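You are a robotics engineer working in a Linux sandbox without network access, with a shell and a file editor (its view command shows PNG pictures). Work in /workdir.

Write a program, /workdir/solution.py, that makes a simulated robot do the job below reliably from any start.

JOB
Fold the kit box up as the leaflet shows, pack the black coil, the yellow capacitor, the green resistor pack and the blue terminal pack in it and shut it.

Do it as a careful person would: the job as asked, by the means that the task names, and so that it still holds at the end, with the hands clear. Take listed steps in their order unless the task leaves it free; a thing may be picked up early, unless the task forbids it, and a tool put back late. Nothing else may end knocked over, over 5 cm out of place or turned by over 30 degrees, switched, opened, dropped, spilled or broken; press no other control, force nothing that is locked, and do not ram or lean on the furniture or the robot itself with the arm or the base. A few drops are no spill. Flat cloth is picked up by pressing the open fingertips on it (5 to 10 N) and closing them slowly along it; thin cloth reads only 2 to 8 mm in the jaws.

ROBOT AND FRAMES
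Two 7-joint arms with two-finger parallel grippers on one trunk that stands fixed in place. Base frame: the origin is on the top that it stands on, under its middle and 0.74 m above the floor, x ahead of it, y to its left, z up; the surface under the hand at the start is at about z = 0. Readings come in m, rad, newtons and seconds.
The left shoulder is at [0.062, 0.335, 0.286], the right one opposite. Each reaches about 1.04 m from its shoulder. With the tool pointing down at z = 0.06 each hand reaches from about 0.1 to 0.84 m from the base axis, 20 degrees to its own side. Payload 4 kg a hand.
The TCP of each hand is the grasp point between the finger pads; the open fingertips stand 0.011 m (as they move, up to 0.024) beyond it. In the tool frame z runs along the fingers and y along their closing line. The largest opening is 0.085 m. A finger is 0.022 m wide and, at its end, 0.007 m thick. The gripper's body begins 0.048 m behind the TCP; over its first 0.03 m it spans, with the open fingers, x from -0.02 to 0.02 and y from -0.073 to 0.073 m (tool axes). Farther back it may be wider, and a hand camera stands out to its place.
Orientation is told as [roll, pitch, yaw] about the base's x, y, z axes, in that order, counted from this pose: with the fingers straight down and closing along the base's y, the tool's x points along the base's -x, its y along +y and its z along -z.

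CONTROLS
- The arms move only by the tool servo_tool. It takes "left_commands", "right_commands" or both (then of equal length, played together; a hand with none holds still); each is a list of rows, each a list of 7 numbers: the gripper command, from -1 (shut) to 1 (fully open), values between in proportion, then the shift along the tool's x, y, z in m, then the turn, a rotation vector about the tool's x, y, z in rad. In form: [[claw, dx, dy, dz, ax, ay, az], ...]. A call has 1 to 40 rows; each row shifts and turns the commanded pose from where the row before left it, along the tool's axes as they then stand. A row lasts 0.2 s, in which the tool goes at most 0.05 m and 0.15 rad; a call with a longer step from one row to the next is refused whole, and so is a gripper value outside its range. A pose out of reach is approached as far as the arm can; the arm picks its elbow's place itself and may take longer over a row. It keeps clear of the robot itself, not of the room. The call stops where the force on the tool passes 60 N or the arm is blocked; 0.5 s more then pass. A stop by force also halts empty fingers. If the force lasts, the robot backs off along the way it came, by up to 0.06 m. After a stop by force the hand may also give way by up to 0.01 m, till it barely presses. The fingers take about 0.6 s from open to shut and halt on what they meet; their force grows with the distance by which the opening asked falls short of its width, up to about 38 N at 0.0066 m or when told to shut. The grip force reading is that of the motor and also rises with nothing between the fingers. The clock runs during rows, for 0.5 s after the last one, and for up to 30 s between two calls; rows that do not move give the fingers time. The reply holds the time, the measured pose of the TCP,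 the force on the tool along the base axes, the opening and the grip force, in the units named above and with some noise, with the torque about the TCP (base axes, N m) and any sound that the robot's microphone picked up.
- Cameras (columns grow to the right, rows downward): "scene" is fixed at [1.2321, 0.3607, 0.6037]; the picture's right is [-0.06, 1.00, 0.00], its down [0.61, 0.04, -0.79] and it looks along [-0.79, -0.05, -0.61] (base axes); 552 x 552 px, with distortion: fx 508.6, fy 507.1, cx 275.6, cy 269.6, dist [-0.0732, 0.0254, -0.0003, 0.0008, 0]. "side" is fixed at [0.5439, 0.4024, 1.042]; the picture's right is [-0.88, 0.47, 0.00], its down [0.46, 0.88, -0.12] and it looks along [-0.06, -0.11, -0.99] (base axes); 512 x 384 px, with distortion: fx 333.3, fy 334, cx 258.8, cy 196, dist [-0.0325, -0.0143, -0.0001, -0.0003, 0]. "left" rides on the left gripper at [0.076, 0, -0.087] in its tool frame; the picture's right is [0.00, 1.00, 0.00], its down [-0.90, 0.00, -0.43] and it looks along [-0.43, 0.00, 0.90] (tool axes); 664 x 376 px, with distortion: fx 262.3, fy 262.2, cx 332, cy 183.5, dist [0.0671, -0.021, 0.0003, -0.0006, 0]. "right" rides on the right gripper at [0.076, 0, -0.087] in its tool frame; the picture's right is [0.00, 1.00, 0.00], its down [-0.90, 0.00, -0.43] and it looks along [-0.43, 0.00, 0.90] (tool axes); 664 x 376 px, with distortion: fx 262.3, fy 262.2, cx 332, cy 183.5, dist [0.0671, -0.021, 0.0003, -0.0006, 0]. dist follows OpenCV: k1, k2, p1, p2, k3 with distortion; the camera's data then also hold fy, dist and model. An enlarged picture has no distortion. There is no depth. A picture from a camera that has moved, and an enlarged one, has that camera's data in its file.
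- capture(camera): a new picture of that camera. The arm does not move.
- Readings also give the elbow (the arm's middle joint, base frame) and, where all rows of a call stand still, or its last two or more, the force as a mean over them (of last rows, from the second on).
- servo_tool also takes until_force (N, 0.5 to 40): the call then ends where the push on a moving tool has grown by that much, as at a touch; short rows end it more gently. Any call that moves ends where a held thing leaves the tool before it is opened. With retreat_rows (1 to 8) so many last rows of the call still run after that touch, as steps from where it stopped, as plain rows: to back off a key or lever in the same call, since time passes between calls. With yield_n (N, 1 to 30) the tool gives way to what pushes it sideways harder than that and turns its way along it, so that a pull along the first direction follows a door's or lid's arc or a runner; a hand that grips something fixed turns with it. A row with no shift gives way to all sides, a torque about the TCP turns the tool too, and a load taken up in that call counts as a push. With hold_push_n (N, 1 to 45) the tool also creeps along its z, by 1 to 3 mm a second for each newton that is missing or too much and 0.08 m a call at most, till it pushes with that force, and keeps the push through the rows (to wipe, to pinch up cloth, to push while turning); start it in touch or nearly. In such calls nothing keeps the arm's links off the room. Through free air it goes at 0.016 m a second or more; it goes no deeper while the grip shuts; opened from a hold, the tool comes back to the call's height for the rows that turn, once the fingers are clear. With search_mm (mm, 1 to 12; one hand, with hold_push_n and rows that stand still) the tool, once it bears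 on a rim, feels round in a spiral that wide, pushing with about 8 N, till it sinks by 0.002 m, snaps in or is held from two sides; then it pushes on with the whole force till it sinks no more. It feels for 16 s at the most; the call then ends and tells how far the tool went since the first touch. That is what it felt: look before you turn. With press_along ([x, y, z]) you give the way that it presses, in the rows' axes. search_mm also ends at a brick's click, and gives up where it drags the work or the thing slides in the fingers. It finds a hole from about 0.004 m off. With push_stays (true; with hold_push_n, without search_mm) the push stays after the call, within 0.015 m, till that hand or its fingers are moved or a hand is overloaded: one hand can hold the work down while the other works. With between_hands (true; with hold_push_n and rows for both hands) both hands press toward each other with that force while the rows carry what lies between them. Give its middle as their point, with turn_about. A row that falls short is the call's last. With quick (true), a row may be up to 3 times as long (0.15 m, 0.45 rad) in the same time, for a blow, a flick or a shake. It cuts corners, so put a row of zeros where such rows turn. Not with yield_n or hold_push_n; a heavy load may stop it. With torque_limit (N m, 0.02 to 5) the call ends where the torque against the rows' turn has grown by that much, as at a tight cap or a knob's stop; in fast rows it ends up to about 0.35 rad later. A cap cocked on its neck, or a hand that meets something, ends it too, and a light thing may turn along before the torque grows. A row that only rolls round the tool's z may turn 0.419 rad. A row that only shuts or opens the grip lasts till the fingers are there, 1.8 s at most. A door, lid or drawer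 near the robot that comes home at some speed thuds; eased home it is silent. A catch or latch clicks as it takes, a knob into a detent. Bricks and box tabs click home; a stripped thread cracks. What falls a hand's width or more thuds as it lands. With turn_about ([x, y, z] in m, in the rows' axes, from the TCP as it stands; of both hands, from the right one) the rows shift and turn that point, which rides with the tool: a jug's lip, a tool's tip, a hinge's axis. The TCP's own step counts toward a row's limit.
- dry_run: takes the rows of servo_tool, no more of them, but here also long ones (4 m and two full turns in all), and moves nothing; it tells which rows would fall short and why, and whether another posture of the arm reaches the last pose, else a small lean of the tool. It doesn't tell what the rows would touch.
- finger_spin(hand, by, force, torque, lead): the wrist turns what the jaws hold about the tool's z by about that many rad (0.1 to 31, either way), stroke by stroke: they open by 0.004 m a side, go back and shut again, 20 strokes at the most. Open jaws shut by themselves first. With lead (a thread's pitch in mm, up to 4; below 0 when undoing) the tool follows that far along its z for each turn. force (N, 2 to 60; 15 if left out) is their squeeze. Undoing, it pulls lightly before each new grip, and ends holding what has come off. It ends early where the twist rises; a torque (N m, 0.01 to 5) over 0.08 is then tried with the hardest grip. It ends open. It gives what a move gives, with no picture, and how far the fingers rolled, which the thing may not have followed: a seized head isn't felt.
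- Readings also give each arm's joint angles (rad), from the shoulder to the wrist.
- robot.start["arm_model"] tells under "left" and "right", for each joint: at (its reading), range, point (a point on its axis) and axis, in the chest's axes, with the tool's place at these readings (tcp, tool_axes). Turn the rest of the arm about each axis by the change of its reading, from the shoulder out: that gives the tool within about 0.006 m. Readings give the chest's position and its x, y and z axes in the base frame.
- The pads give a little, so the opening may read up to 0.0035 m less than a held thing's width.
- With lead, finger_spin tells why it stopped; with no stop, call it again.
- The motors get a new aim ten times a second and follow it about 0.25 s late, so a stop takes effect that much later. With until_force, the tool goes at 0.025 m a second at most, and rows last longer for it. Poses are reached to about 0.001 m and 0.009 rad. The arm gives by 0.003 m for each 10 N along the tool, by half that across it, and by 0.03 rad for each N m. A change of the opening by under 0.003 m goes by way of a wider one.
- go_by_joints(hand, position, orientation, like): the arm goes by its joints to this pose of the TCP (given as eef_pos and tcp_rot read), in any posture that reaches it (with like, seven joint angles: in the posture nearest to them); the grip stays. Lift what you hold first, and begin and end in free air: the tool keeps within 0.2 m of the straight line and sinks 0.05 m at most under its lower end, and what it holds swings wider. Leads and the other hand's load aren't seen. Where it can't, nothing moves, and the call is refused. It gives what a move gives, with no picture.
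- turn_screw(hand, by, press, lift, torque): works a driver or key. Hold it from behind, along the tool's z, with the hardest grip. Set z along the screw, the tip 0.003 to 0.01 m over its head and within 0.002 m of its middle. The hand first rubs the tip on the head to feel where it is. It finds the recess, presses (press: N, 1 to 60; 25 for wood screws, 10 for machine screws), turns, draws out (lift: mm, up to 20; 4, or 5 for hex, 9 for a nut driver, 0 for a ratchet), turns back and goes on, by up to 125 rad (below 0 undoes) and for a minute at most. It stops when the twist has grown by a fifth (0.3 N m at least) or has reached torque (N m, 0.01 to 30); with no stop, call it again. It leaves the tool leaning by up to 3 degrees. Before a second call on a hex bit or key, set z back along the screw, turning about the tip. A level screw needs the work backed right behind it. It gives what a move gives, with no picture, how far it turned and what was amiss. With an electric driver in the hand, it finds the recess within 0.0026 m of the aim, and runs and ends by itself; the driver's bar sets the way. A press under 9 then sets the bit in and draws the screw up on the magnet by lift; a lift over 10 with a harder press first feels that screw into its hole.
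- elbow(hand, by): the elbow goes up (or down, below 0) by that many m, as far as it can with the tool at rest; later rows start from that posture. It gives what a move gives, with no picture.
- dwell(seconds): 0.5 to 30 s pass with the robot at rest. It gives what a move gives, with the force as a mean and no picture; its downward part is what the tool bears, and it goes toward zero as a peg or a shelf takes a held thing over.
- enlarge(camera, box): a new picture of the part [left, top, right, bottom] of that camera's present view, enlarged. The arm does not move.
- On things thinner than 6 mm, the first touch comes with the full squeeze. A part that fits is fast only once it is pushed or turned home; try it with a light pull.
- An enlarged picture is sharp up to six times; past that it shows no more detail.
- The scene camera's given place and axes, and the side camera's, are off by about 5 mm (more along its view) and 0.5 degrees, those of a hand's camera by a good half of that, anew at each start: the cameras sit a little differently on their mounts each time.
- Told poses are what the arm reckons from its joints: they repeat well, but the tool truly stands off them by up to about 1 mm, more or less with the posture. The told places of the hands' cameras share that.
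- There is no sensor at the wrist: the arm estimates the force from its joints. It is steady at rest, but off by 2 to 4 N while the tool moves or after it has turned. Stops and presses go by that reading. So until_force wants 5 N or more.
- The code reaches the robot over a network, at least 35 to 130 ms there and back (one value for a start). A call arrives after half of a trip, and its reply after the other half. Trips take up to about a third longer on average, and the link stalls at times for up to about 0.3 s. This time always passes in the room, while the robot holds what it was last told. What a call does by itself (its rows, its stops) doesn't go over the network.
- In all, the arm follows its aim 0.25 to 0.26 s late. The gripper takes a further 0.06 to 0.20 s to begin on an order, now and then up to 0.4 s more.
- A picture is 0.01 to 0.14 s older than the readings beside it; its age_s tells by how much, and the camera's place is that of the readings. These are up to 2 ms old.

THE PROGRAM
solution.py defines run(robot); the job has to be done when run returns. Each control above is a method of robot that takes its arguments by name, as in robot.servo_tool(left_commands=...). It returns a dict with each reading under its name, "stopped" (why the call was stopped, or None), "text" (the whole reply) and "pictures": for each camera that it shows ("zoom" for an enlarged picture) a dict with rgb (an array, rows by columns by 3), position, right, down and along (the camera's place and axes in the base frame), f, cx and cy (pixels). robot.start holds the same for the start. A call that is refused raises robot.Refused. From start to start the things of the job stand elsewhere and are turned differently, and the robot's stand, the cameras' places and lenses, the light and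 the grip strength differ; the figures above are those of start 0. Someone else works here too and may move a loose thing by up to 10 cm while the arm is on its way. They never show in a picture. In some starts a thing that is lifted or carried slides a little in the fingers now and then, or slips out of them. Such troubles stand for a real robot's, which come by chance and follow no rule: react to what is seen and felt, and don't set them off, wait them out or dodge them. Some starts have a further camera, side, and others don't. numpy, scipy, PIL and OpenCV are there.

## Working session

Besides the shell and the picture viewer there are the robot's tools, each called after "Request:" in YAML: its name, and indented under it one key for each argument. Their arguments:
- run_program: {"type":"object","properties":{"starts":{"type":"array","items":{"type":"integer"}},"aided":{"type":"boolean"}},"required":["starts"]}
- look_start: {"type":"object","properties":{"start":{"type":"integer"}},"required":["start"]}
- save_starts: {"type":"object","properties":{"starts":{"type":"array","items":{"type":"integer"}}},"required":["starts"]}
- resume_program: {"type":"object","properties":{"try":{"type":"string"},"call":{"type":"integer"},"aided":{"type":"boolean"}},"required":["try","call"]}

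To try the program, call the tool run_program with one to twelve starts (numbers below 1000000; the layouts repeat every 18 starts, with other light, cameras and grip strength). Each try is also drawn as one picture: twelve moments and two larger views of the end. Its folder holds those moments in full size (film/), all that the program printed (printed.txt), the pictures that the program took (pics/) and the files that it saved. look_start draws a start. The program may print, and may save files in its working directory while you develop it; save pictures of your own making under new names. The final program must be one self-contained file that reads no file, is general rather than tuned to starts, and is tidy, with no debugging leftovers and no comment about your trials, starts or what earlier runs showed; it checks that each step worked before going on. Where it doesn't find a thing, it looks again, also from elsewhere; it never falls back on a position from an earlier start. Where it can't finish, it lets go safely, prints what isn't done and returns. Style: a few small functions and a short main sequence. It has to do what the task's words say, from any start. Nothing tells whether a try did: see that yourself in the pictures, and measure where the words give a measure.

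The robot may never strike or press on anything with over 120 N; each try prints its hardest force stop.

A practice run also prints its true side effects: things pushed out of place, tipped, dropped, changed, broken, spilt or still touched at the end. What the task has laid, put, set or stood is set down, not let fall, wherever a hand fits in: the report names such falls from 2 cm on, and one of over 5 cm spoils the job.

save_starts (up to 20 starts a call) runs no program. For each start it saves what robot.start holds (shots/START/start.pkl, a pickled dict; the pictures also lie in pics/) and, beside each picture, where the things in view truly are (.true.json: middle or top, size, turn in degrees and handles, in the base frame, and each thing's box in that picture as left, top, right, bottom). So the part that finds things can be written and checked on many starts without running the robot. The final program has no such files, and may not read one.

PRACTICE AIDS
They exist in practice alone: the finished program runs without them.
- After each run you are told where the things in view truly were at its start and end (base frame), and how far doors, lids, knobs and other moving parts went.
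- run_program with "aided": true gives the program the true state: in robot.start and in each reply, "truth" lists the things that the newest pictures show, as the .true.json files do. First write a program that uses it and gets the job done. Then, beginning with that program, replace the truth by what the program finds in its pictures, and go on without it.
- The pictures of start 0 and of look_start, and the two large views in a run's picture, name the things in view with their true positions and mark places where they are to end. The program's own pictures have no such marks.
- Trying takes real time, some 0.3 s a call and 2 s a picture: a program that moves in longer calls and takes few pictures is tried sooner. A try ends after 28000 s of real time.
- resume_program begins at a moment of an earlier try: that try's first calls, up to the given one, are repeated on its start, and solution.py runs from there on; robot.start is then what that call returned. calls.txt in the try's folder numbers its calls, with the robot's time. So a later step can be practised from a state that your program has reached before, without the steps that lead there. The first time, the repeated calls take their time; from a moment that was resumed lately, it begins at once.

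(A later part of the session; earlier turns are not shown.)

```bash
cd /workdir; cat src/b_vision.py src/c_rig.py
```

```text
# ---------------------------------------------------------------- vision

def project(pic, points, state):
    """Pixels of points, allowing for how the camera really sits on its mount."""
    d = (points - pic['position']) @ np.array([pic['right'], pic['down'], pic['along']]).T
    mount = state.get(pic.get('camera'), np.zeros(6))
    d = d @ cv2.Rodrigues(mount[3:])[0] + mount[:3]
    xy = d[..., :2] / np.maximum(d[..., 2:], 0.02)
    k1, k2 = pic.get('dist', (0, 0))[:2]
    r2 = np.minimum((xy ** 2).sum(-1, keepdims=True), 2.5)
    return xy * (1 + r2 * (k1 + r2 * k2)) * (pic['f'], pic.get('fy', pic['f'])) + (pic['cx'], pic['cy'])


def sample(image, pixels, outside=np.nan):
    return ndimage.map_coordinates(image, [pixels[..., 1], pixels[..., 0]], order=1, cval=outside)


def blur(image, sigma):
    return cv2.GaussianBlur(image.astype(np.float32), (0, 0), sigma)


def ramp(value, zero, one):
    return np.clip((value - zero) / (one - zero), 0, 1)


def develop(pic, camera, casts):
    """Add log colours relative to the table's, which is the coldest large surface in view."""
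    r, g, b = cv2.split(np.log(blur(pic['rgb'], 0.8) + 8))
    lit, warm = g > np.log(70), r - b
    if camera not in casts:
        table = lit & (abs(warm - np.percentile(warm[lit], 8)) < 0.05)
        casts[camera] = np.median((r - g)[table]), np.median((g - b)[table])
    red, green = casts[camera]
    level = np.median(np.r_[g[lit & (abs(warm - red - green) < 0.03)], np.full(2000, np.log(145))])
    return {**pic, 'cx': pic['cx'] - 0.5, 'cy': pic['cy'] - 0.5, 'camera': camera, 'size': g.shape,
            'tones': (r - g - red, g - b - green, g - level)}


def colour(pic, thing):
    """How much each pixel looks like the thing, from 0 to 1."""
    if thing in pic:
        return pic[thing]
    red, green, light = pic['tones']
    if thing == 'table':
        like = (abs(blur(red + green, 1.5)) < 0.06) & (light > -1.2) & (light < 0.3)
    elif thing == 'box':
        like = ramp(green + red / 2, 0.05, 0.29) * ramp(green, 0.6, 0.45) * ramp(red, -0.15, -0.05)
    else:
        like = {'black coil': ramp(red - 0.6 * green, 0.04, 0.1) * ramp(red, 0.15, 0.3),
                'yellow capacitor': ramp(green - red, 0.25, 0.65) * ramp(red, -0.15, -0.08),
                'green resistor pack': ramp(red, -0.05, -0.3) * ramp(green, 0.03, 0.1),
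                'blue terminal pack': ramp(green, -0.1, -0.3) * ramp(red, -0.05, -0.15)}[thing]
        near = ndimage.distance_transform_edt(blur(like, 1) < 0.4) < 0.04 * pic['f'] / pic['position'][2]
        glare = ramp(light, 0.2, 0.4) * ramp(green, 0.2, 0.15)
        like = np.maximum(like, 0.5 * near * (ramp(light, -0.1, -0.6) if thing == 'black coil' else glare))
    pic[thing] = like.astype(np.float32)
    return pic[thing]


def silhouette(pic, rims):
    mask = np.zeros(pic['size'], np.float32)
    for pixels in rims:
        cv2.fillConvexPoly(mask, cv2.convexHull((pixels.reshape(-1, 2) * 8).astype(np.int32)), 1, shift=3)
    return mask


def drawn(pic, thing, state):
    return [project(pic, points, state) for points in shape(thing, state)]


def hidden(pic, arms):
    """The pixels that the arms, given as chains of points, may cover."""
    mask = np.zeros(pic['size'], np.uint8)
    for point in arms:
        depth = (point - pic['position']) @ pic['along']
        if depth > 0.1:
            cv2.circle(mask, project(pic, point, {}).astype(int).tolist(), int(0.06 * pic['f'] / depth), 1, -1)
    return mask


def overhead(pic, image, state):
    """An image redrawn on the grid of table maps, as by a camera in the same place that looks down."""
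    cy, cx, f = (pic['position'] - CORNER) / CELL
    return {'position': pic['position'], 'right': Y, 'down': X, 'along': -Z, 'f': f, 'cx': cx, 'cy': cy,
            'size': (CELLS, CELLS), 'image': sample(image, project(pic, GROUND, state), 0)}


def search(pics, thing, state, yaws, region):
    """The pose in a region of the table at which the thing's silhouette matches the pictures best."""
    views = [overhead(pic, colour(pic, thing), state) for pic in pics]
    spectra = [fft.rfft2(view['image'] - blur(view['image'], 5)) for view in views]
    cell = tuple(((state[thing] - CORNER)[:2] / CELL).astype(int))
    found = []
    for yaw in yaws:
        guess = {**state, thing: GROUND[cell] + yaw * Z}
        masks = [silhouette(view, drawn(view, thing, guess)) for view in views]
        match = fft.irfft2(sum(spectrum * fft.rfft2(mask).conj() for spectrum, mask in zip(spectra, masks)))
        match = np.roll(match, cell, (0, 1))[region]
        found.append((match.max(), *GROUND[region][match.argmax(), :2], yaw))
    return vec(*max(found)[1:])


def gauge(pics, state, crease):
    """The angle of a crease whose silhouette matches best; the expected one where the pictures don't tell."""
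    contrasts = [(colour(pic, 'box') - blur(colour(pic, 'box'), 6)) / 2.4 for pic in pics]

    def match(deg):
        pieces = shape('box', {**state, crease: deg})
        masks = [silhouette(pic, [project(pic, points, state) for points in pieces]) for pic in pics]
        return sum(map(np.vdot, contrasts, masks)) - 4 * np.sqrt(abs(deg - state[crease]))

    return max(np.arange(state[crease] % 4, 40 if crease == 'pitch' else 120, 4), key=match)


def outline(pic, thing, state, reach):
    """For each rim point: its outward normal in the picture (in metres a pixel, zero if it is not on
    the outline) and the place along that normal at which the thing's colour ends (NaN if unseen)."""
    rims = drawn(pic, thing, state)
    at = np.concatenate(rims, 1)
    normal = np.concatenate([np.roll(r, 1, 1) - np.roll(r, -1, 1) for r in rims], 1)[..., ::-1] * (1, -1)
    normal /= length(normal)[..., None] + 1e-9
    mask = silhouette(pic, rims)
    normal *= np.nan_to_num(np.trunc(1.1 * (sample(mask, at - 2 * normal) - sample(mask, at + 2 * normal))))[..., None]
    pixel = (np.concatenate(shape(thing, state), 1) - pic['position']) @ pic['along'] / pic['f']
    on = normal.any(-1) & (pixel * pic['f'] > 0.05) & (sample(pic['hidden'], at, 1) == 0)
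    steps = np.linspace(-1, 1, 41)
    line = at[on, None] + normal[on, None] * (steps * reach / pixel[on, None])[..., None]
    drop = np.nan_to_num(sum(np.sign(k) * sample(colour(pic, thing), line - k * normal[on, None]) for k in (-3, -1, 1, 3)))
    best = (drop * (1 - 0.3 * steps ** 2)).argmax(1)
    normal *= (on * pixel)[..., None]
    edge = np.full(on.shape, np.nan)
    edge[on] = np.where((drop.max(1) > 0.45) & (best % 40 > 0), (line[range(len(best)), best] * normal[on]).sum(-1), np.nan)
    return normal, edge


def fit(pics, thing, state, slack, reaches=(0.02, 0.012, 0.006, 0.005)):
    """Move the entries of the state named in slack till the thing's outline lies on its edges in the
    pictures. Returns the new state and the share of the outline that is borne out."""
    cuts = np.cumsum([np.size(s) for s in slack.values()])

    def moved(x):
        return {**state, **{k: state[k] + s * part.squeeze() for (k, s), part in zip(slack.items(), np.split(x, cuts))}}

    def misses(x):
        now = moved(x)
        points = np.concatenate(shape(thing, now), 1)
        return np.concatenate([((project(pic, points, now) * normal).sum(-1) - edge)[np.isfinite(edge)]
                               for pic, (normal, edge) in zip(pics, seen)])

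    x, unit = np.zeros(cuts[-1]), np.eye(cuts[-1])
    for reach in reaches:
        seen = [outline(pic, thing, moved(x), reach) for pic in pics]
        miss = left = misses(x)
        slope = np.array([misses(x + 0.01 * e) - miss for e in unit]) / 0.01
        for _ in range(8):
            weighted = slope / (1 + (4 * left / reach) ** 2) ** 2 / 0.003 ** 2
            step = -np.linalg.solve(weighted @ slope.T + unit, weighted @ miss + x)
            left = miss + step @ slope
        x = x + step
    return moved(x), (abs(left) < 0.002).sum() / (1 + sum(normal.any(-1).sum() for normal, _ in seen))


# ---------------------------------------------------------------- the robot

class Rig:
    """Both arms and the cameras, and what is known of the things on the table.

    A waypoint is (TCP position, tool axes, opening). The state holds (x, y, yaw) of the box and of
    each part, the angle of each crease and how each camera sits on its mount."""

    def __init__(self, robot):
        self.robot, self.reply, self.casts = robot, robot.start, {}
        self.aim = {hand: self.pose(hand) for hand in OTHER}
        self.shoulder = {hand: np.add(self.reply['chest position'], self.reply['arm_model'][hand]['point'][1])
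                         for hand in OTHER}
        self.in_reach = (GROUND[..., 0] > -0.1) & np.any([length(GROUND - s) < 0.97 for s in self.shoulder.values()], 0)
        self.state = {**dict.fromkeys([*PANELS, 'pitch'], 0.0), **dict.fromkeys(['box', *PARTS], GROUND.mean((0, 1))),
                      **dict.fromkeys(['scene', *OTHER], np.zeros(6))}

    @property
    def box(self):
        return lying(self.state['box'])

    def opening(self, hand):
        return self.reply[hand + '_opening']

    def pose(self, hand):
        turn = Rotation.from_euler('xyz', self.reply[hand + '_tcp_rot']).as_matrix() @ FINGERS_DOWN
        return vec(*self.reply[hand + '_eef_pos']), turn, self.opening(hand)

    def posture(self, hand, waypoint):
        """How far the wrist is from the shoulder, and how far the camera is turned from facing away from it."""
        arm = waypoint[0] - 0.31 * waypoint[1][:, 2] - self.shoulder[hand]
        return length(arm), wrap(bearing(waypoint[1][:, 0]) - bearing(arm))

    def unwind(self, hand, waypoint):
        """Go by the joints to a waypoint with the fingers down, in the plain elbow-up posture."""
        first, last = -SIDE[hand] * vec(bearing(waypoint[0] - self.shoulder[hand]), self.posture(hand, waypoint)[1])
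        like = np.radians([first, 28, 0, 80, 0, 72, last])
        angles = Rotation.from_matrix(waypoint[1] @ FINGERS_DOWN).as_euler('xyz')
        try:
            self.reply = self.robot.go_by_joints(hand=hand, position=waypoint[0].tolist(), orientation=angles.tolist(),
                                                 like=like.tolist())
            self.aim[hand] = self.pose(hand) if self.reply['stopped'] else waypoint
        except self.robot.Refused:
            self.move(**{hand: [waypoint]})

    def path(self, hand, waypoints, step):
        """Waypoints one row apart. The first leg turns the way that the last joint has room for."""
        path = [self.aim[hand]]
        (p, turn, _), first = path[0], waypoints[0]
        roll = self.posture(hand, first)[1] + SIDE[hand] * np.degrees(self.reply[hand + '_joint angles'][6])
        if 150 < abs(roll) < 320 and max(turn[2, 2], first[1][2, 2]) < -0.6:
            roll += wrap(bearing(first[1][:, 0]) - bearing(turn[:, 0]) - roll)
            waypoints = [((p + first[0]) / 2, rot(Z, roll / 2) @ turn, first[2]), *waypoints]
        for goal, goal_turn, opening in waypoints:
            p, turn, _ = path[-1]
            spin = Rotation.from_matrix(turn.T @ goal_turn).as_rotvec()
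            rows = int(max(length(goal - p) / step, length(spin) / 0.14)) + 1
            path += [(p + (goal - p) * t, turn @ cv2.Rodrigues(spin * t)[0], opening) for t in np.linspace(0, 1, rows + 1)[1:]]
        return path[1:]

    def row(self, hand, waypoint):
        (p, turn, _), self.aim[hand] = self.aim[hand], waypoint
        spin = Rotation.from_matrix(turn.T @ waypoint[1]).as_rotvec()
        return vec(min(1, waypoint[2] / 0.0425 - 1), *(waypoint[0] - p) @ turn, *spin).tolist()

    def move(self, step=0.04, **ways):
        """Take the hands through their waypoints; a hand without any keeps its aim."""
        paths = {hand: self.path(hand, ways.get(hand) or [self.aim[hand]], step) for hand in OTHER}
        count = max(map(len, paths.values()))
        paths = {hand: path + path[-1:] * (count - len(path)) for hand, path in paths.items()}
        self.reply = self.robot.servo_tool(**{hand + '_commands': [self.row(hand, waypoint) for waypoint in path[:40]]
                                              for hand, path in paths.items()})
        stop, done = self.reply['stopped'], 40
        for hand in OTHER:
            aim = self.aim[hand]
            short = hand + ' hand out of reach' in self.reply['text']
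            if stop or short:
                self.aim[hand] = (*self.pose(hand)[:2], aim[2])
            if short and not stop and length(aim[0] - self.aim[hand][0]) > 0.012:
                raise Blocked(f'the {hand} hand cannot reach')
        if stop:
            if 'held thing' not in stop:
                raise Blocked(stop)
            done = int(re.search(r'row (\d+)|$', stop).group(1) or min(count, 40)) - 1
        if done < count:
            self.move(step, **{hand: path[done:] for hand, path in paths.items()})

    def go(self, hand, waypoints):
        self.move(**{hand: waypoints})

    def picture(self, camera, points=None):
        """A new picture; from the scene camera, enlarged to the given points if they are in its view."""
        whole = self.robot.start['pictures']['scene']
        pixels = np.zeros((1, 2)) if points is None else project(whole, points, {}).reshape(-1, 2)
        half = np.ptp(pixels, axis=0).max() / 2 + 25
        middle = (pixels.min(0) + pixels.max(0)) / 2
        crop = np.clip([middle - half, middle + half], 0, whole['rgb'].shape[1::-1]).round()
        if min(crop[1] - crop[0]) > 40:
            pic = self.robot.enlarge(camera=camera, box=crop.ravel().tolist())['pictures']['zoom']
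        else:
            pic = self.robot.capture(camera=camera)['pictures'][camera]
        joints = [(s * (1, 1, 0), s, self.reply[hand + '_elbow'], p - 0.31 * turn[:, 2], p - 0.06 * turn[:, 2])
                  for hand, s in self.shoulder.items() for p, turn, _ in [self.aim[hand]]]
        pic = develop(pic, camera, self.casts)
        pic['hidden'] = hidden(pic, np.concatenate([np.linspace(a, b, 10) for arm in joints for a, b in zip(arm, arm[1:])]))
        return pic

    def views(self, thing, hands=OTHER):
        return [self.picture('scene', np.concatenate(shape(thing, self.state), 1)), *map(self.picture, hands)]


# ---------------------------------------------------------------- finding things

def hover(rig, height=0.2):
    """Both hands above the base with their cameras on the outside, where all cameras see the box."""
    x, y, yaw = rig.state['box']
    frame = lying((max(x, 0.34), y, np.clip(yaw, -10, 10)))
    rig.move(**{hand: [frame.tips(vec(0, s * 0.12, height), upright(s * 90))] for s, hand in HAND.items()})


def find(rig, thing, pics, slack=None):
    """Update the pose of the box or of a part, searching for it if it is not where it was. True if seen."""
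    slack = {thing: vec(0.01, 0.01, 3 if thing == 'box' else 20), **(slack or {})}
    state, share = fit(pics, thing, rig.state, slack)
    if share < 0.5:
        moved = dict(rig.state)
        for _ in range(2):
            moved[thing] = search(pics, thing, moved, range(-180, 180, 4) if thing == 'box' else range(0, 180, 15), rig.in_reach)
        state, share = max((state, share), fit(pics, thing, moved, slack), key=lambda found: found[1])
    if share > 0.3:
        rig.state = state
    return share > 0.3


def locate(rig, *creases):
    """Look at the box, measuring the named creases afresh."""
    for _ in range(2):
        pics = rig.views('box')
        slack = {name: 4 for name in [*PANELS, 'pitch'] if rig.state[name] > 3}
        seen = find(rig, 'box', pics, slack)
        for name in creases:
            rig.state[name] = gauge(pics, rig.state, name)
        if find(rig, 'box', pics, slack) if creases else seen:
            return
    raise Blocked('the box is not in sight')


def look_round(rig, middle):
    """Pictures of the table round a point, from two sides with each hand and from the scene camera."""
    frame, pics = lying((np.clip(middle[0], 0.36, 0.45), np.clip(middle[1], -0.15, 0.15), 0)), []
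    rig.move(**{hand: [(np.maximum(p, (-1, -1, 0.36)), turn, 0.085)] for hand, (p, turn, _) in rig.aim.items()})
    for s, hand in HAND.items():
        rig.unwind(hand, frame.tips(vec(0.15, s * 0.14, 0.34), upright(-s * 25), 0.085))
    pics += map(rig.picture, OTHER)
    rig.move(**{hand: [frame.tips(vec(0, s * 0.16, 0.3), upright(s * 100 + 10), 0.085)] for s, hand in HAND.items()})
    return pics + [*map(rig.picture, OTHER), rig.picture('scene')]


def survey(rig):
    """Find the flat blank, calibrate the cameras on it, find the parts and map the table."""
    find(rig, 'box', [rig.picture('scene')])
    pics, mount = [], np.repeat((0.003, 0.005), 3)
    for aside in (0, -0.2, 0.2):
        pics += look_round(rig, rig.box.point(-0.08 * X) + aside * Y)
        slack = {'left': mount, 'right': mount, 'scene': 2 * mount}
        missing = [] if find(rig, 'box', pics, slack) and find(rig, 'box', pics + rig.views('box', ()), slack) else ['box']
        missing += [name for name in PARTS if not find(rig, name, pics)]
        if not missing:
            return Table(rig, pics)
    raise Unfinished('not found: ' + ', '.join(missing))
```

```bash
cd /workdir; cat src/d_table.py src/z_main.py
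```

```text
# ---------------------------------------------------------------- room on the table

FLAT = np.concatenate([points[0, ::5] for *_, points in PANELS.values()])
FINGER_ROOM = vec((0, 0.17, 0), (0, -0.17, 0), (0.23, -0.02, 0), (0.23, 0.045, 0))
CAMERA_ROOM = vec(*[(u, s * v, 0) for s in HAND for u, v in ((-0.17, 0.16), (-0.06, 0.2), (0, 0.2), (0.06, 0.2), (0.17, 0.16))])
PRESSED = vec((0, 0.06, 0), (0, -0.06, 0), (0.06, 0.04, 0), (0.1, -0.05, 0))


def placed(poses, points):
    """Points of the box frame in the base frame, for many poses (x, y, yaw) at once."""
    c, s = cs(poses[..., 2, None, None])
    return poses[..., None, :] * (1, 1, 0) + c * points + s * np.cross(Z, points)


def lack(value, wanted):
    return np.maximum(wanted - value, 0)


def clearance(state, name, points):
    """How far points are from a part, along the table."""
    beyond = abs(lying(state[name]).local(points)) - vec(*PARTS[name]) / 2
    return length(np.maximum(beyond[..., :2], 0))


class Table:
    """Maps of how far each spot is from the table's edge and from what else stands on it."""

    def __init__(self, rig, pics):
        self.rig = rig
        views = [overhead(pic, colour(pic, 'table') * (1 - pic['hidden']), rig.state) for pic in pics]
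        bare = ndimage.binary_opening(np.max([view['image'] for view in views], 0) > 0.5)
        ours = np.zeros_like(bare)
        for thing in ('box', *PARTS):
            ours |= silhouette(views[0], [(points[0] - CORNER)[:, 1::-1] / CELL for points in shape(thing, rig.state)]) > 0
        labels = ndimage.label(ndimage.binary_closing(bare | ours, iterations=4))[0]
        clear = labels == np.median(labels[ours])
        top = silhouette(views[0], [np.argwhere(clear)[:, ::-1]]) > 0
        taken = ndimage.binary_opening(top & ~clear, iterations=2)
        for post in (Z, *rig.shoulder.values()):
            taken |= length((GROUND - post)[..., :2]) < 0.048
        self.maps = {name: (ndimage.distance_transform_edt(mask) - ndimage.distance_transform_edt(~mask)) * CELL
                     for name, mask in (('edge', top), ('things', ~taken))}

    def room(self, name, points):
        cells = np.clip(np.rint((points - CORNER) / CELL).astype(int), 0, CELLS - 1)
        return self.maps[name][cells[..., 0], cells[..., 1]].min(-1)

    def in_way(self, points):
        return [clearance(self.rig.state, name, points).min(-1) < 0.02 for name in PARTS]

    def work_place(self):
        """The pose of the blank at which both hands reach all round it and have room."""
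        poses = np.mgrid[0.26:0.56:0.01, -0.1:0.3:0.01, -36:13:4].reshape(3, -1).T
        left, right = (length((placed(poses, vec(*spots)) - self.rig.shoulder[hand])[..., :2]) for hand, spots in
                       (('left', [(-0.12, 0.125, 0)]), ('right', [(0.09, -0.05, 0), (0, -0.16, 0)])))
        low = np.r_[FLAT, FINGER_ROOM]
        faults = (lack(self.room('things', placed(poses, np.r_[low, CAMERA_ROOM])), 0.02) + lack(0.69, right.max(1))
                  + lack(self.room('edge', placed(poses, PRESSED)), 0.02) + lack(np.c_[left, right].min(1), 0.275))
        cost = 60 * faults + length((poses - (0.45, 0.16, -4)) / (0.2, 0.2, 30)) + 0.15 * sum(self.in_way(placed(poses, low)))
        return poses[cost.argmin()]

    def route(self, goal):
        """Poses along which the blank can slide to the goal, found by bending the straight way at random."""
        start, random, found = self.rig.state['box'], np.random.default_rng(0), []
        blend = np.array([np.interp(np.linspace(0, 3, 25), range(4), knot) for knot in np.eye(4)]).T
        turn = wrap(goal[2] - start[2])
        for turn in [turn] + [turn - 360 * np.sign(turn)] * int(abs(turn) > 120):
            best = np.linspace(start, (*goal[:2], start[2] + turn), 4)
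            for spread in 0.06 * 0.75 ** np.arange(9):
                knots = np.repeat(best[None], 80, 0)
                knots[1:, 1:3] += random.normal(size=(79, 2, 3)) * spread * (1, 1, 200)
                poses = blend @ knots
                swept = placed(poses, FLAT)
                faults = lack(self.room('things', swept), 0.02) + lack(self.room('edge', placed(poses, Z[None])), 0.08)
                cost = 30 * faults.mean(1) + length(np.diff(swept, axis=1)).mean(2).sum(1)
                best = knots[cost.argmin()]
            found.append((cost.min(), blend @ best))
        return min(found, key=lambda way: way[0])[1]

    def free_spot(self, name, keep_off, hand, reach):
        """The nearest spot for a part that is clear of the given points and of all else."""
        spots, state = GROUND[::3, ::3].reshape(-1, 1, 3), self.rig.state
        arm = length((spots[:, 0] - self.rig.shoulder[hand])[:, :2])
        faults = (lack(self.room('edge', spots), 0.06) + lack(self.room('things', spots), 0.11) + lack(arm, 0.3) + lack(reach, arm)
                  + lack(KDTree(keep_off).query(spots[:, 0])[0], 0.075)
                  + sum(lack(clearance(state, other, spots[:, 0]), 0.07) for other in PARTS if other != name))
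        return spots[np.argmin(30 * faults + length((spots[:, 0] - state[name])[:, :2])), 0]


def slide(rig, poses):
    """Slide the flat blank under a fingertip of each hand, as far along the poses as one stroke can turn it."""
    poses = poses[np.cumsum(abs(poses[:, 2] - poses[0, 2]) > 75) == 0]
    across = 0.08 * heading(90 - (poses[:, 2].min() + poses[:, 2].max()) / 2)

    def both(poses, *heights):
        return {hand: [Frame().tips(lying(pose).point(s * across + z * Z), upright(s * 80)) for pose in poses for z in heights]
                for s, hand in HAND.items()}

    rig.move(**both(poses[:1], 0.05, 0.015, 0.006, 0.002, -0.001))
    rig.move(0.01, **both([*poses[::3], poses[-1]], -0.001))
    rig.move(**both(poses[-1:], 0.006, 0.05))
    rig.state['box'] = vec(*poses[-1, :2], wrap(poses[-1, 2]))


def make_room(rig, table):
    """Bring the blank to where it can be folded, first putting aside the parts that are in its way."""
    goal = table.work_place()
    for _ in range(12):
        hover(rig)
        locate(rig)
        pics = [rig.picture('scene')]
        for name in PARTS:
            find(rig, name, pics)
        there = length(placed(goal, FLAT) - placed(rig.state['box'], FLAT)).max() < 0.018
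        way = rig.state['box'][None] if there else table.route(goal)
        swept = np.r_[placed(way, FLAT).reshape(-1, 3), placed(way[-1], FINGER_ROOM)]
        blocking = list(itertools.compress(PARTS, table.in_way(swept)))
        if blocking:
            put_aside(rig, table, blocking[0], swept, 0.82)
        elif there:
            return
        else:
            slide(rig, way)
    raise Unfinished('the blank could not be brought to where there is room to fold it')


# ---------------------------------------------------------------- handling the parts

def holding(spot, camera, lean, width, z, opening=0.0):
    """The waypoint at which the pads hold a part that is z above the spot."""
    p = spot * (1, 1, 0) + 0.007 * cs(lean)[1] * heading(camera) + (z + 0.006 + lean / 9000) * Z
    return (*Frame().tips(p, upright(camera, camera + 180, lean), width)[:2], opening)


def strain(rig, hand, waypoint):
    """How far a waypoint is outside what the arm does with ease."""
    arm, roll = rig.posture(hand, waypoint)
    return lack(0.71, arm) + lack(arm, 0.27) + lack(160, abs(roll)) / 500


def best_grip(rig, table, name, least_lean=0, hands=OTHER):
    """The hand, camera heading, lean and width for taking a part, keeping the fingers off its neighbours."""
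    state, (long, wide, _) = rig.state, PARTS[name]

    def cost(grip):
        hand, camera, lean, width = grip
        waypoint = holding(state[name], *grip[1:], 0)
        fingers = lying((*state[name][:2], camera)).point(np.outer((1, -1), (width / 2 + 0.016) * Y))
        tight = sum(lack(clearance(state, other, fingers).min(), 0.018) for other in PARTS if other != name)
        body = Frame(*waypoint[:2]).point([(0, 0.07, -0.06), (0, -0.07, -0.06), (0.09, 0, -0.09), (0, 0, -0.15), (0, 0, -0.3)])
        faults = 3 * strain(rig, hand, waypoint) + tight + lack(table.room('things', body), 0.01) / 2
        return 3000 * faults + lean + 400 * width + abs(rig.posture(hand, waypoint)[1]) / 30 + 30 * (hand == 'right')

    return min(((hand, state[name][2] + turn, lean, long if turn % 180 else wide) for hand in hands
                for turn in range(0, 360, 15 if long == wide else 90) for lean in (0, 15, 25, 35, 45) if lean >= least_lean), key=cost)


def take(rig, table, name, *limits):
    """Grip a part, after a last look from right above it. Returns the grip, or None if that failed."""
    for _ in range(4):
        hand, *grip = best_grip(rig, table, name, *limits)
        was, s = rig.state[name], SIDE[hand]
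        rig.move(**{hand: [holding(was, *grip, z, 0.085) for z in (0.13, 0.075)],
                    OTHER[hand]: [Frame().tips(vec(0.36, -s * 0.3, 0.36), upright(-s * 60))]})
        if not find(rig, name, rig.views(name, [hand])) and not find(rig, name, look_round(rig, was)):
            return None
        if length((rig.state[name] - was) / (1, 1, 1000)) < 0.015:
            break
    else:
        return None
    spot, width = rig.state[name], grip[2]
    grip[0] += spot[2] - was[2]
    rig.go(hand, [holding(spot, *grip, z, min(0.085, width + 0.022)) for z in (0.06, 0.045, 0.03, 0.015, 0.005, 0)]
           + [holding(spot, *grip, 0)] * 6)
    return (hand, *grip) if rig.opening(hand) > 0.012 else None


def carry(rig, name, grip, spot, camera):
    """Carry a gripped part low over the table and set it down. True if it stayed in the fingers."""
    hand, first, lean, width = grip
    start = rig.state[name] * (1, 1, 0)
    rolls = [rig.posture(hand, holding(p, c, lean, width, 0))[1] for p, c in ((start, first), (spot, camera))]
    turn = rolls[1] - rolls[0] + wrap(camera - first - rolls[1] + rolls[0])
    for t in np.linspace(0, 1, 2 + int(length(spot - start) / 0.04)).reshape(1, -1):
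        places = start + np.outer(t, spot - start)
        heights = np.interp(abs(rig.box.local(places))[:, :2].max(1), (0.16, 0.2), (0.068 if rig.state['front'] else 0.032, 0.032))
        rig.go(hand, [holding(p, first + turn * k, lean, width, z) for p, k, z in zip(places, t, heights)])
    if rig.opening(hand) < 0.012:
        return False
    rig.go(hand, [holding(spot, camera, lean, width, spot[2] + z) for z in (0.012, 0.004, 0)])
    held = rig.opening(hand) > 0.012
    rig.go(hand, [holding(spot, camera, lean, width, spot[2] + z, rig.opening(hand) + 0.008) for z in (0, 0, 0, 0, 0.02, 0.13)])
    rig.state[name] = vec(*spot[:2], rig.state[name][2] + turn)
    return held


def put_aside(rig, table, name, keep_off, reach):
    hand = best_grip(rig, table, name)[0]
    spot = table.free_spot(name, keep_off, hand, reach)
    arm = (spot - rig.shoulder[hand])[:2]
    grip = take(rig, table, name, min(45, (length(arm) - 0.7) * 200), [hand])
    if grip:
        carry(rig, name, grip, spot, bearing(arm))
    rise(rig)


def rise(rig, height=0.15):
    """Open the fingers a little and lift both hands straight up."""
    now = {hand: (p, turn, rig.opening(hand) + 0.012 * (p[2] < height)) for hand, (p, turn, _) in rig.aim.items()}
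    rig.move(**{hand: [w] * 3 + [(np.maximum(w[0], (-1, -1, height)), *w[1:])] for hand, w in now.items()})


def step(rig, creases, action, *arguments):
    action(rig, *arguments)
    hover(rig)
    locate(rig, *creases)


def run(robot):
    rig = Rig(robot)
    table = survey(rig)
    make_room(rig, table)
    for s, side in HAND.items():
        step(rig, [side + '_side'], raise_side, s)
    for s, side in HAND.items():
        step(rig, [side + '_back_ear', side + '_front_ear'], turn_ears_in, s)
    step(rig, ['front', 'inner'], make_front)
    step(rig, ['back'], crease_lid)
    for name in PARTS:
        for _ in range(5):
            pack(rig, table, name)
            hover(rig)
            find(rig, name, rig.views(name))
            if inside(rig, name):
                break
    locate(rig)
    step(rig, ['lid'], shut)
```

```bash
cd /workdir; cat src/e_fold.py
```

```text
# ---------------------------------------------------------------- folding the tray
# Card springs back by about half, so every crease is first bent well past where it is to stand.

def pin(box, s, heights, opening=0.05):
    """Open fingertips over one half of the base; heights below zero press it on the table."""
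    return [box.tips(vec(0, s * 0.045, z), upright(s * 90, s * 90, 13), opening, edge=0.008) for z in heights]


def pinned(rig, s, work, start):
    """One hand holds the base down while the one on side s, setting out from start, does the work."""
    rig.move(**{HAND[-s]: pin(rig.box, -s, (0.08, 0.04, 0.012, 0.007, 0.005, 0.002, -0.004, -0.011)), HAND[s]: [start]})
    held = rig.box
    locate(rig)
    if length(rig.box.origin - held.origin) > 0.012:
        raise Blocked('the box has moved')
    work(rig, s)
    rig.go(HAND[-s], pin(held, -s, (0, 0.01, 0.08), 0.06))


def nail(box, outward, along=0.0, lean=0):
    """Shut fingers with their narrow side to the box: a waypoint for (distance from the middle, height)."""
    return lambda out, z: box.tips(out * heading(outward) + along * heading(outward + 90) + z * Z,
                                   upright(outward, outward, lean), edge=-0.011)


def arc(at, crease, radius, angles):
    return [at(crease + radius * cs(a)[0], 0.0003 + radius * cs(a)[1]) for a in angles]


def hook(rig, hand, outward, along, crease, edge):
    """Press on the cut edge of a flat panel and lever it up, so that the fingers can then get under it."""
    at = nail(rig.box, outward, along)
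    rig.go(hand, [at(edge + 0.008, z) for z in (0.085, 0.05, 0.012, 0.003, 0, -0.0005)]
           + [at(edge + d, -0.0005) for d in (0.004, -0.001, -0.006, -0.006)])
    felt = rig.box.local(Frame(*rig.pose(hand)[:2]).point(vec(-0.011, 0, tip(0)))) @ heading(outward) - edge
    rig.state['box'] = rig.state['box'] + np.clip(felt, -0.003, 0.003) * heading(rig.state['box'][2] + outward)
    at, radius = nail(rig.box, outward, along), edge - crease - 0.009
    rig.go(hand, arc(at, crease, radius, (-1, -1, 3, 8, 14, 21, 28, 36, 44, 52, 60)) + arc(at, crease, radius + 0.012, [58])
           + [at(edge + 0.006, 0.055), at(edge + 0.008, 0.02), at(edge + 0.008, 0.003)])


def bend_side(rig, s):
    hook(rig, HAND[s], s * 90, 0, 0.0864, 0.1378)
    at = nail(rig.box, s * 90)
    rig.go(HAND[s], arc(at, 0.0864, 0.046, [4]) + arc(at, 0.0864, 0.04, range(15, 136, 15))
           + arc(at, 0.0864, 0.042, (148, 158, 160, 160, 160, 160, 140, 120, 100, 80)) + [at(0.098, 0.08)])
    rig.state[HAND[s] + '_side'] = 80


def raise_side(rig, s):
    pinned(rig, s, bend_side, nail(rig.box, s * 90)(0.146, 0.12))


def bend_ears(rig, s):
    def at(end, deg, z=0.019):
        c, n = cs(deg)
        off = 0.0015 + 0.008 * abs(n) + 0.011 * abs(c)
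        return rig.box.tips(vec(end * (0.088 + 0.038 * c + off * n), s * (0.0905 - 0.038 * n + off * c), z), upright(s * 90))

    for end, name in ((-1, '_back_ear'), (1, '_front_ear')):
        sweep = (-45, -30, *range(0, 141, 20), 155, 165, 168, 168, 168, 168, 150, 120, 95, 70)
        rig.go(HAND[s], [at(end, -45, 0.085), at(end, -45, 0.075), *[at(end, a) for a in sweep], at(end, 65, 0.085)])
        rig.state[HAND[s] + name] = 84


def turn_ears_in(rig, s):
    pinned(rig, s, bend_ears, rig.box.tips(vec(-0.1, s * 0.125, 0.12), upright(s * 90)))


def on_side_wall(box, z, opening, v=0.0864):
    return box.tips(vec(-0.03, -v, z), upright(0), opening)


def raise_front(rig):
    """The right hand holds its side wall upright. The left nudges the other side wall in, raises the
    front wall against the ears and rolls the inner wall over them, and stays on it."""
    box, nudge = rig.box, nail(rig.box, 90, -0.04)
    rig.move(right=[on_side_wall(box, *w) for w in [(0.07, 0.04, 0.096), (0.025, 0.04, 0.096), (0.025, 0.02),
                                                    *[(0.025, 0)] * 6, (0.019, 0), (0.014, 0)]], left=[nudge(0.115, 0.08)])
    rig.go('left', [nudge(v, 0.035) for v in (0.115, 0.1, 0.088, 0.088, 0.11)] + [nudge(0.11, 0.085), nail(box, 0)(0.2, 0.13)])
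    rig.state['right_side'] = 90
    locate(rig)
    hook(rig, 'left', 0, -0.015, 0.146, 0.198)
    at = nail(rig.box, 0, 0.04, 10)
    rig.go('left', [at(0.21, 0.008), at(0.203, 0.006), at(0.196, 0.006)]
           + arc(lambda u, z: at(u, z - 0.011), 0.0893, 0.104, (12, 17, 24, 32, 42, 54, 66, 78, 90, 100, 100, 100)))
    rig.go('left', [at(u / 1000, z / 1000) for u, z in ((80, 80), (87, 72), (85, 72), (79, 72), (71, 69), (66, 64), (63, 58),
                                                        (63, 58), (62, 52), (62, 52), (61, 47), (61, 47), (60, 43), (60, 43))])


def lock_front(rig):
    """The right hand takes over astride the front wall, pinches the inner wall home and presses its tabs in."""
    box, at = rig.box, nail(rig.box, 0, 0.04, 10)

    def astride(*ways):
        return [box.tips(vec(u, -52, z) / 1000, rot(Y, tilt) @ upright(-90, -90, lean), opening / 1000, X)
                for u, z, opening, tilt, lean in ways]

    def over(*ways):
        return [box.tips(vec(u, -52, z) / 1000, upright(-90), opening / 1000) for u, z, opening, rows in ways for _ in range(rows)]

    rig.go('right', [on_side_wall(box, 0.024, 0), *[on_side_wall(box, 0.025, 0.042)] * 3, on_side_wall(box, 0.085, 0.042, 0.09)]
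           + [box.tips(vec(0, -0.1, 0.09), upright(-90, -90, 20), 0.042)]
           + astride((98, 75, 42, 10, 20), *[(97, 60, 42, 10, 20)] * 3, *[(96, 46, 42, 10, 20)] * 2))
    rig.go('left', [at(0.066, 0.06), at(0.07, 0.075), nail(box, 0, 0.11, 10)(0.075, 0.1)])
    rig.go('right', astride((97, 42, 42, 10, 14), (99, 37, 40, 6, 8), (99, 31, 36, 2, 2), (98, 26, 34, 0, 0), (97, 22, 32, 0, 0),
                            (96, 17, 31, 0, 0), (95, 12, 30, 0, 0), (95, 6, 29, 0, 0)))
    rig.go('right', over((83, 6, 20, 2), (86, 6, 12, 2), (88, 6, 0, 4)))
    rig.go('right', over((88, 7, 30, 3), (88, 66, 30, 1), (87, 66, 0, 3), (87, 55, 0, 1), (86, 46, 0, 1), (84, 37, 0, 2)))
    rig.go('right', over((87, 55, 0, 1), (88, 80, 0, 1)))
    rig.state.update(dict.fromkeys(('front', 'top', 'inner', 'left_side', 'right_side', 'left_front_ear', 'right_front_ear'), 90))


def make_front(rig):
    raise_front(rig)
    lock_front(rig)


# ---------------------------------------------------------------- the back wall, wings and flap

def on_front_wall(box, z=0.022, opening=0.0):
    return box.tips(vec(0.088, -0.02, z), upright(-90, -90, 25), opening)


def tip_tray(rig):
    """The right hand tips the tray forward by its front wall, which lifts the lid off the table."""
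    box = rig.box
    rig.move(right=[on_front_wall(box, z, 0.04) for z in (0.07, 0.07, 0.022)] + [on_front_wall(box)] * 5,
             left=[box.tips(vec(-0.05, 0.2, 0.2), upright(0, 90, 30), 0.06)])
    rig.move(right=[on_front_wall(box.pitched(a)) for a in (4, 9, 15, 21, 24)],
             left=[box.pitched(24).tips(vec(-0.21, 0.18, -0.005), axes(X, -Y), 0.06)])
    rig.state['pitch'] = 24
    locate(rig, 'pitch')


def crease_back(rig):
    """Gripping the lid through its wing, bend the lid's crease a little and stand the back wall up."""
    tray = rig.box.pitched(rig.state['pitch'])

    def at(back, lid, v=0.06, opening=0.0):
        return tray.folded(back=back, lid=lid).tips(vec(-0.21, v, 0.0015), axes(X, -Y), opening)

    rig.go('left', [at(-2, -2, 0.063, 0.06)] + [at(-2, -2)] * 5)
    for bends in (((0, 15), (0, 30), (0, 45)), ((12, 40), (24, 35), (36, 30), (48, 27), (60, 25), (70, 25), (80, 25), (88, 25), (94, 20))):
        rig.go('left', [at(*bend) for bend in bends])
    rig.go('left', [at(80, 20), at(66, 18), at(52, 16), *[at(41, 15)] * 2, *[at(41, 15, 0.06, 0.05)] * 4, at(41, 15, 0.16, 0.05)])
    rig.state.update(back=41, lid=15)


def crease_wings_and_flap(rig):
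    lid = rig.box.pitched(rig.state['pitch']).folded(back=rig.state['back'], lid=rig.state['lid'])

    def wing(s, deg, u=-0.272, opening=0.002):
        return lid.folded(**{HAND[s] + '_wing': deg}).tips(vec(u, s * 0.112, 0.0015), axes(s * Y, X), opening)

    def flap(deg, v=0.054, opening=0.002):
        return lid.folded(flap=deg).tips(vec(-0.347, v, 0.0015), rot(Z, 18) @ axes(X, -Y), opening)

    rig.go('left', [lid.tips(vec(-0.3, 0.16, 0), rot(Z, 18) @ axes(X, -Y), 0.05)])
    for s in (-1, 1):
        rig.go('left', [lid.tips(vec(-0.39, 0.06, 0), axes(Z, X), 0.06), wing(s, 0, -0.38, 0.06), wing(s, 0, opening=0.06)] + [wing(s, 0)] * 5)
        rig.go('left', [wing(s, a) for a in (*range(15, 91, 15), 100, 110, 110, 95, 80, 65, 50)]
               + [wing(s, 50, opening=0.025)] * 4 + [wing(s, 50, -0.38, 0.025)])
    rig.go('left', [flap(0, 0.145, 0.06), flap(0, opening=0.06)] + [flap(0)] * 5)
    rig.go('left', [flap(a) for a in (15, 30, 45, 60, 75, 92, 92, 92, 75, 58, 42)] + [flap(42, opening=0.025)] * 4 + [flap(42, 0.15, 0.025)])
    rig.state.update(left_wing=50, right_wing=50, flap=42)


def set_tray_down(rig):
    box = rig.box
    rig.move(right=[on_front_wall(box.pitched(a)) for a in (18, 12, 6, 2, 0, 0)] + [on_front_wall(box, z, 0.04) for z in (0.022,) * 4 + (0.1,)],
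             left=[box.tips(vec(-0.05, 0.2, 0.27), upright(0))])
    rig.state.update(pitch=0, back=32)


def crease_lid(rig):
    tip_tray(rig)
    crease_back(rig)
    locate(rig, 'back')
    crease_wings_and_flap(rig)
    locate(rig, 'left_wing', 'right_wing', 'flap')
    set_tray_down(rig)


# ---------------------------------------------------------------- packing and shutting

def inside(rig, name):
    return abs(rig.box.local(rig.state[name])[:2]).max() < 0.08


def pack(rig, table, name):
    """Put a part in its own corner of the tray, by way of a nearer spot if it lies far off."""
    corner = 135 + 90 * list(PARTS).index(name)
    hand, _, lean, _ = best_grip(rig, table, name)
    if lean > 15:
        return put_aside(rig, table, name, rig.box.point(np.r_[FLAT[FLAT[:, 0] < 0.13], CAMERA_ROOM[CAMERA_ROOM[:, 0] < 0.1]]), 0.68)
    spot = rig.box.point(0.048 * heading(corner) + 0.003 * Z)
    grip = take(rig, table, name, 0, [hand])
    if grip:
        carry(rig, name, grip, spot, rig.state['box'][2] + wrap(corner, 180))
    rise(rig)


def on_wing(box, s, back, lid, out=0.0, off=0.0):
    """Fingers astride a wing's crease: one rests on the lid, the other folds the wing in."""
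    turn = rot(X, s * 30) @ rot(Y, np.clip(170 - back - lid, 0, 45)) @ axes(-X, Z)
    return box.folded(back=back, lid=lid).tips(vec(-0.275, s * (0.035 + out), -off), turn, 0.045, -s * Y, 0.011)


def tuck_wings(rig):
    """Push the lid up from behind, then bring it down with both wings held in."""
    box = rig.box

    def behind(back, lid, up=0.0):
        panel = Frame().folded(back=back, lid=lid)
        p = panel.point(vec(-0.316, -0.025, 0)) - 0.015 * Z if back + lid < 90 else panel.point(vec(-0.301, -0.025, 0))
        return box.tips(p + up * Z, upright(0, -90, np.clip(back + lid - 60, 0, 50) / 2), edge=0.011)

    rig.move(right=[box.tips(vec(-0.15, -0.15, 0.27), upright(0)), behind(24, 11, 0.14), behind(24, 11)], left=[on_wing(box, 1, 86, 32, 0.1, 0.03)])
    rig.go('right', [behind(*w) for w in ((32, 14), (42, 17), (52, 21), (62, 25), (70, 28), (78, 30), (86, 32))])
    rig.go('left', [on_wing(box, 1, 86, 32, 0.03, off) for off in (0.03, 0)])
    rig.go('right', [behind(74, 29)] + [on_wing(box, -1, 86, 32, 0.03, off) for off in (0.03, 0)])
    for bends in (((86, 32, 0.018), (86, 32, 0.009), (86, 32)), ((88, 39), (89, 46), (90, 53), (90, 57), (90, 61), (90, 65), (90, 70))):
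        rig.move(0.01, **{hand: [on_wing(box, s, *bend) for bend in bends] for s, hand in HAND.items()})
    rig.move(**{hand: [on_wing(box, s, 90, 70, 0.014)] for s, hand in HAND.items()})


def tuck_flap(rig):
    """With one hand always on the lid, the right backs the box while the left folds the flap in and shuts the lid."""
    box = rig.box

    def backing(off=0.0, u=-0.211):
        return box.folded(back=90, lid=70).tips(vec(u, -0.02, -off), rot(Y, -10) @ axes(Y, Z), 0.08, -X)

    def on_flap(lid, out=0.0, off=0.0, opening=0.045, tilt=30):
        return box.folded(back=90, lid=lid).tips(vec(-0.268 - out, 0, -off), rot(Y, tilt) @ axes(Y, Z), opening, X)

    rig.go('right', [on_wing(box, -1, 90, 70, 0.014, 0.045), backing(0.06, -0.195), backing(0, -0.195), backing()])
    rig.go('left', [on_wing(box, 1, 90, 70, 0.014, 0.045), on_flap(70, 0.038, 0.05), on_flap(70, 0.038)])
    rig.go('left', [on_flap(70, out) for out in (0.027, 0.018, 0.009, 0)])
    rig.go('left', [on_flap(lid) for lid in (72, 74, 76, 78, 80, 81)])
    rig.go('left', [on_flap(81, 0.006, 0, 0.06)] * 3 + [on_flap(81, 0.008, 0, 0.075, tilt) for tilt in (30, 30, 20, 10)])
    rig.go('left', [on_flap(lid, 0.008, 0, 0.075, 5) for lid in (84, 87, 89, 91, 91)])
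    rig.move(left=[on_flap(91, 0.008, 0.06, 0.075, 5)], right=[backing(0.01, -0.2), backing(0.06, -0.2)])
    rig.state.update(dict.fromkeys(PANELS, 90))


def shut(rig):
    tuck_wings(rig)
    tuck_flap(rig)
```

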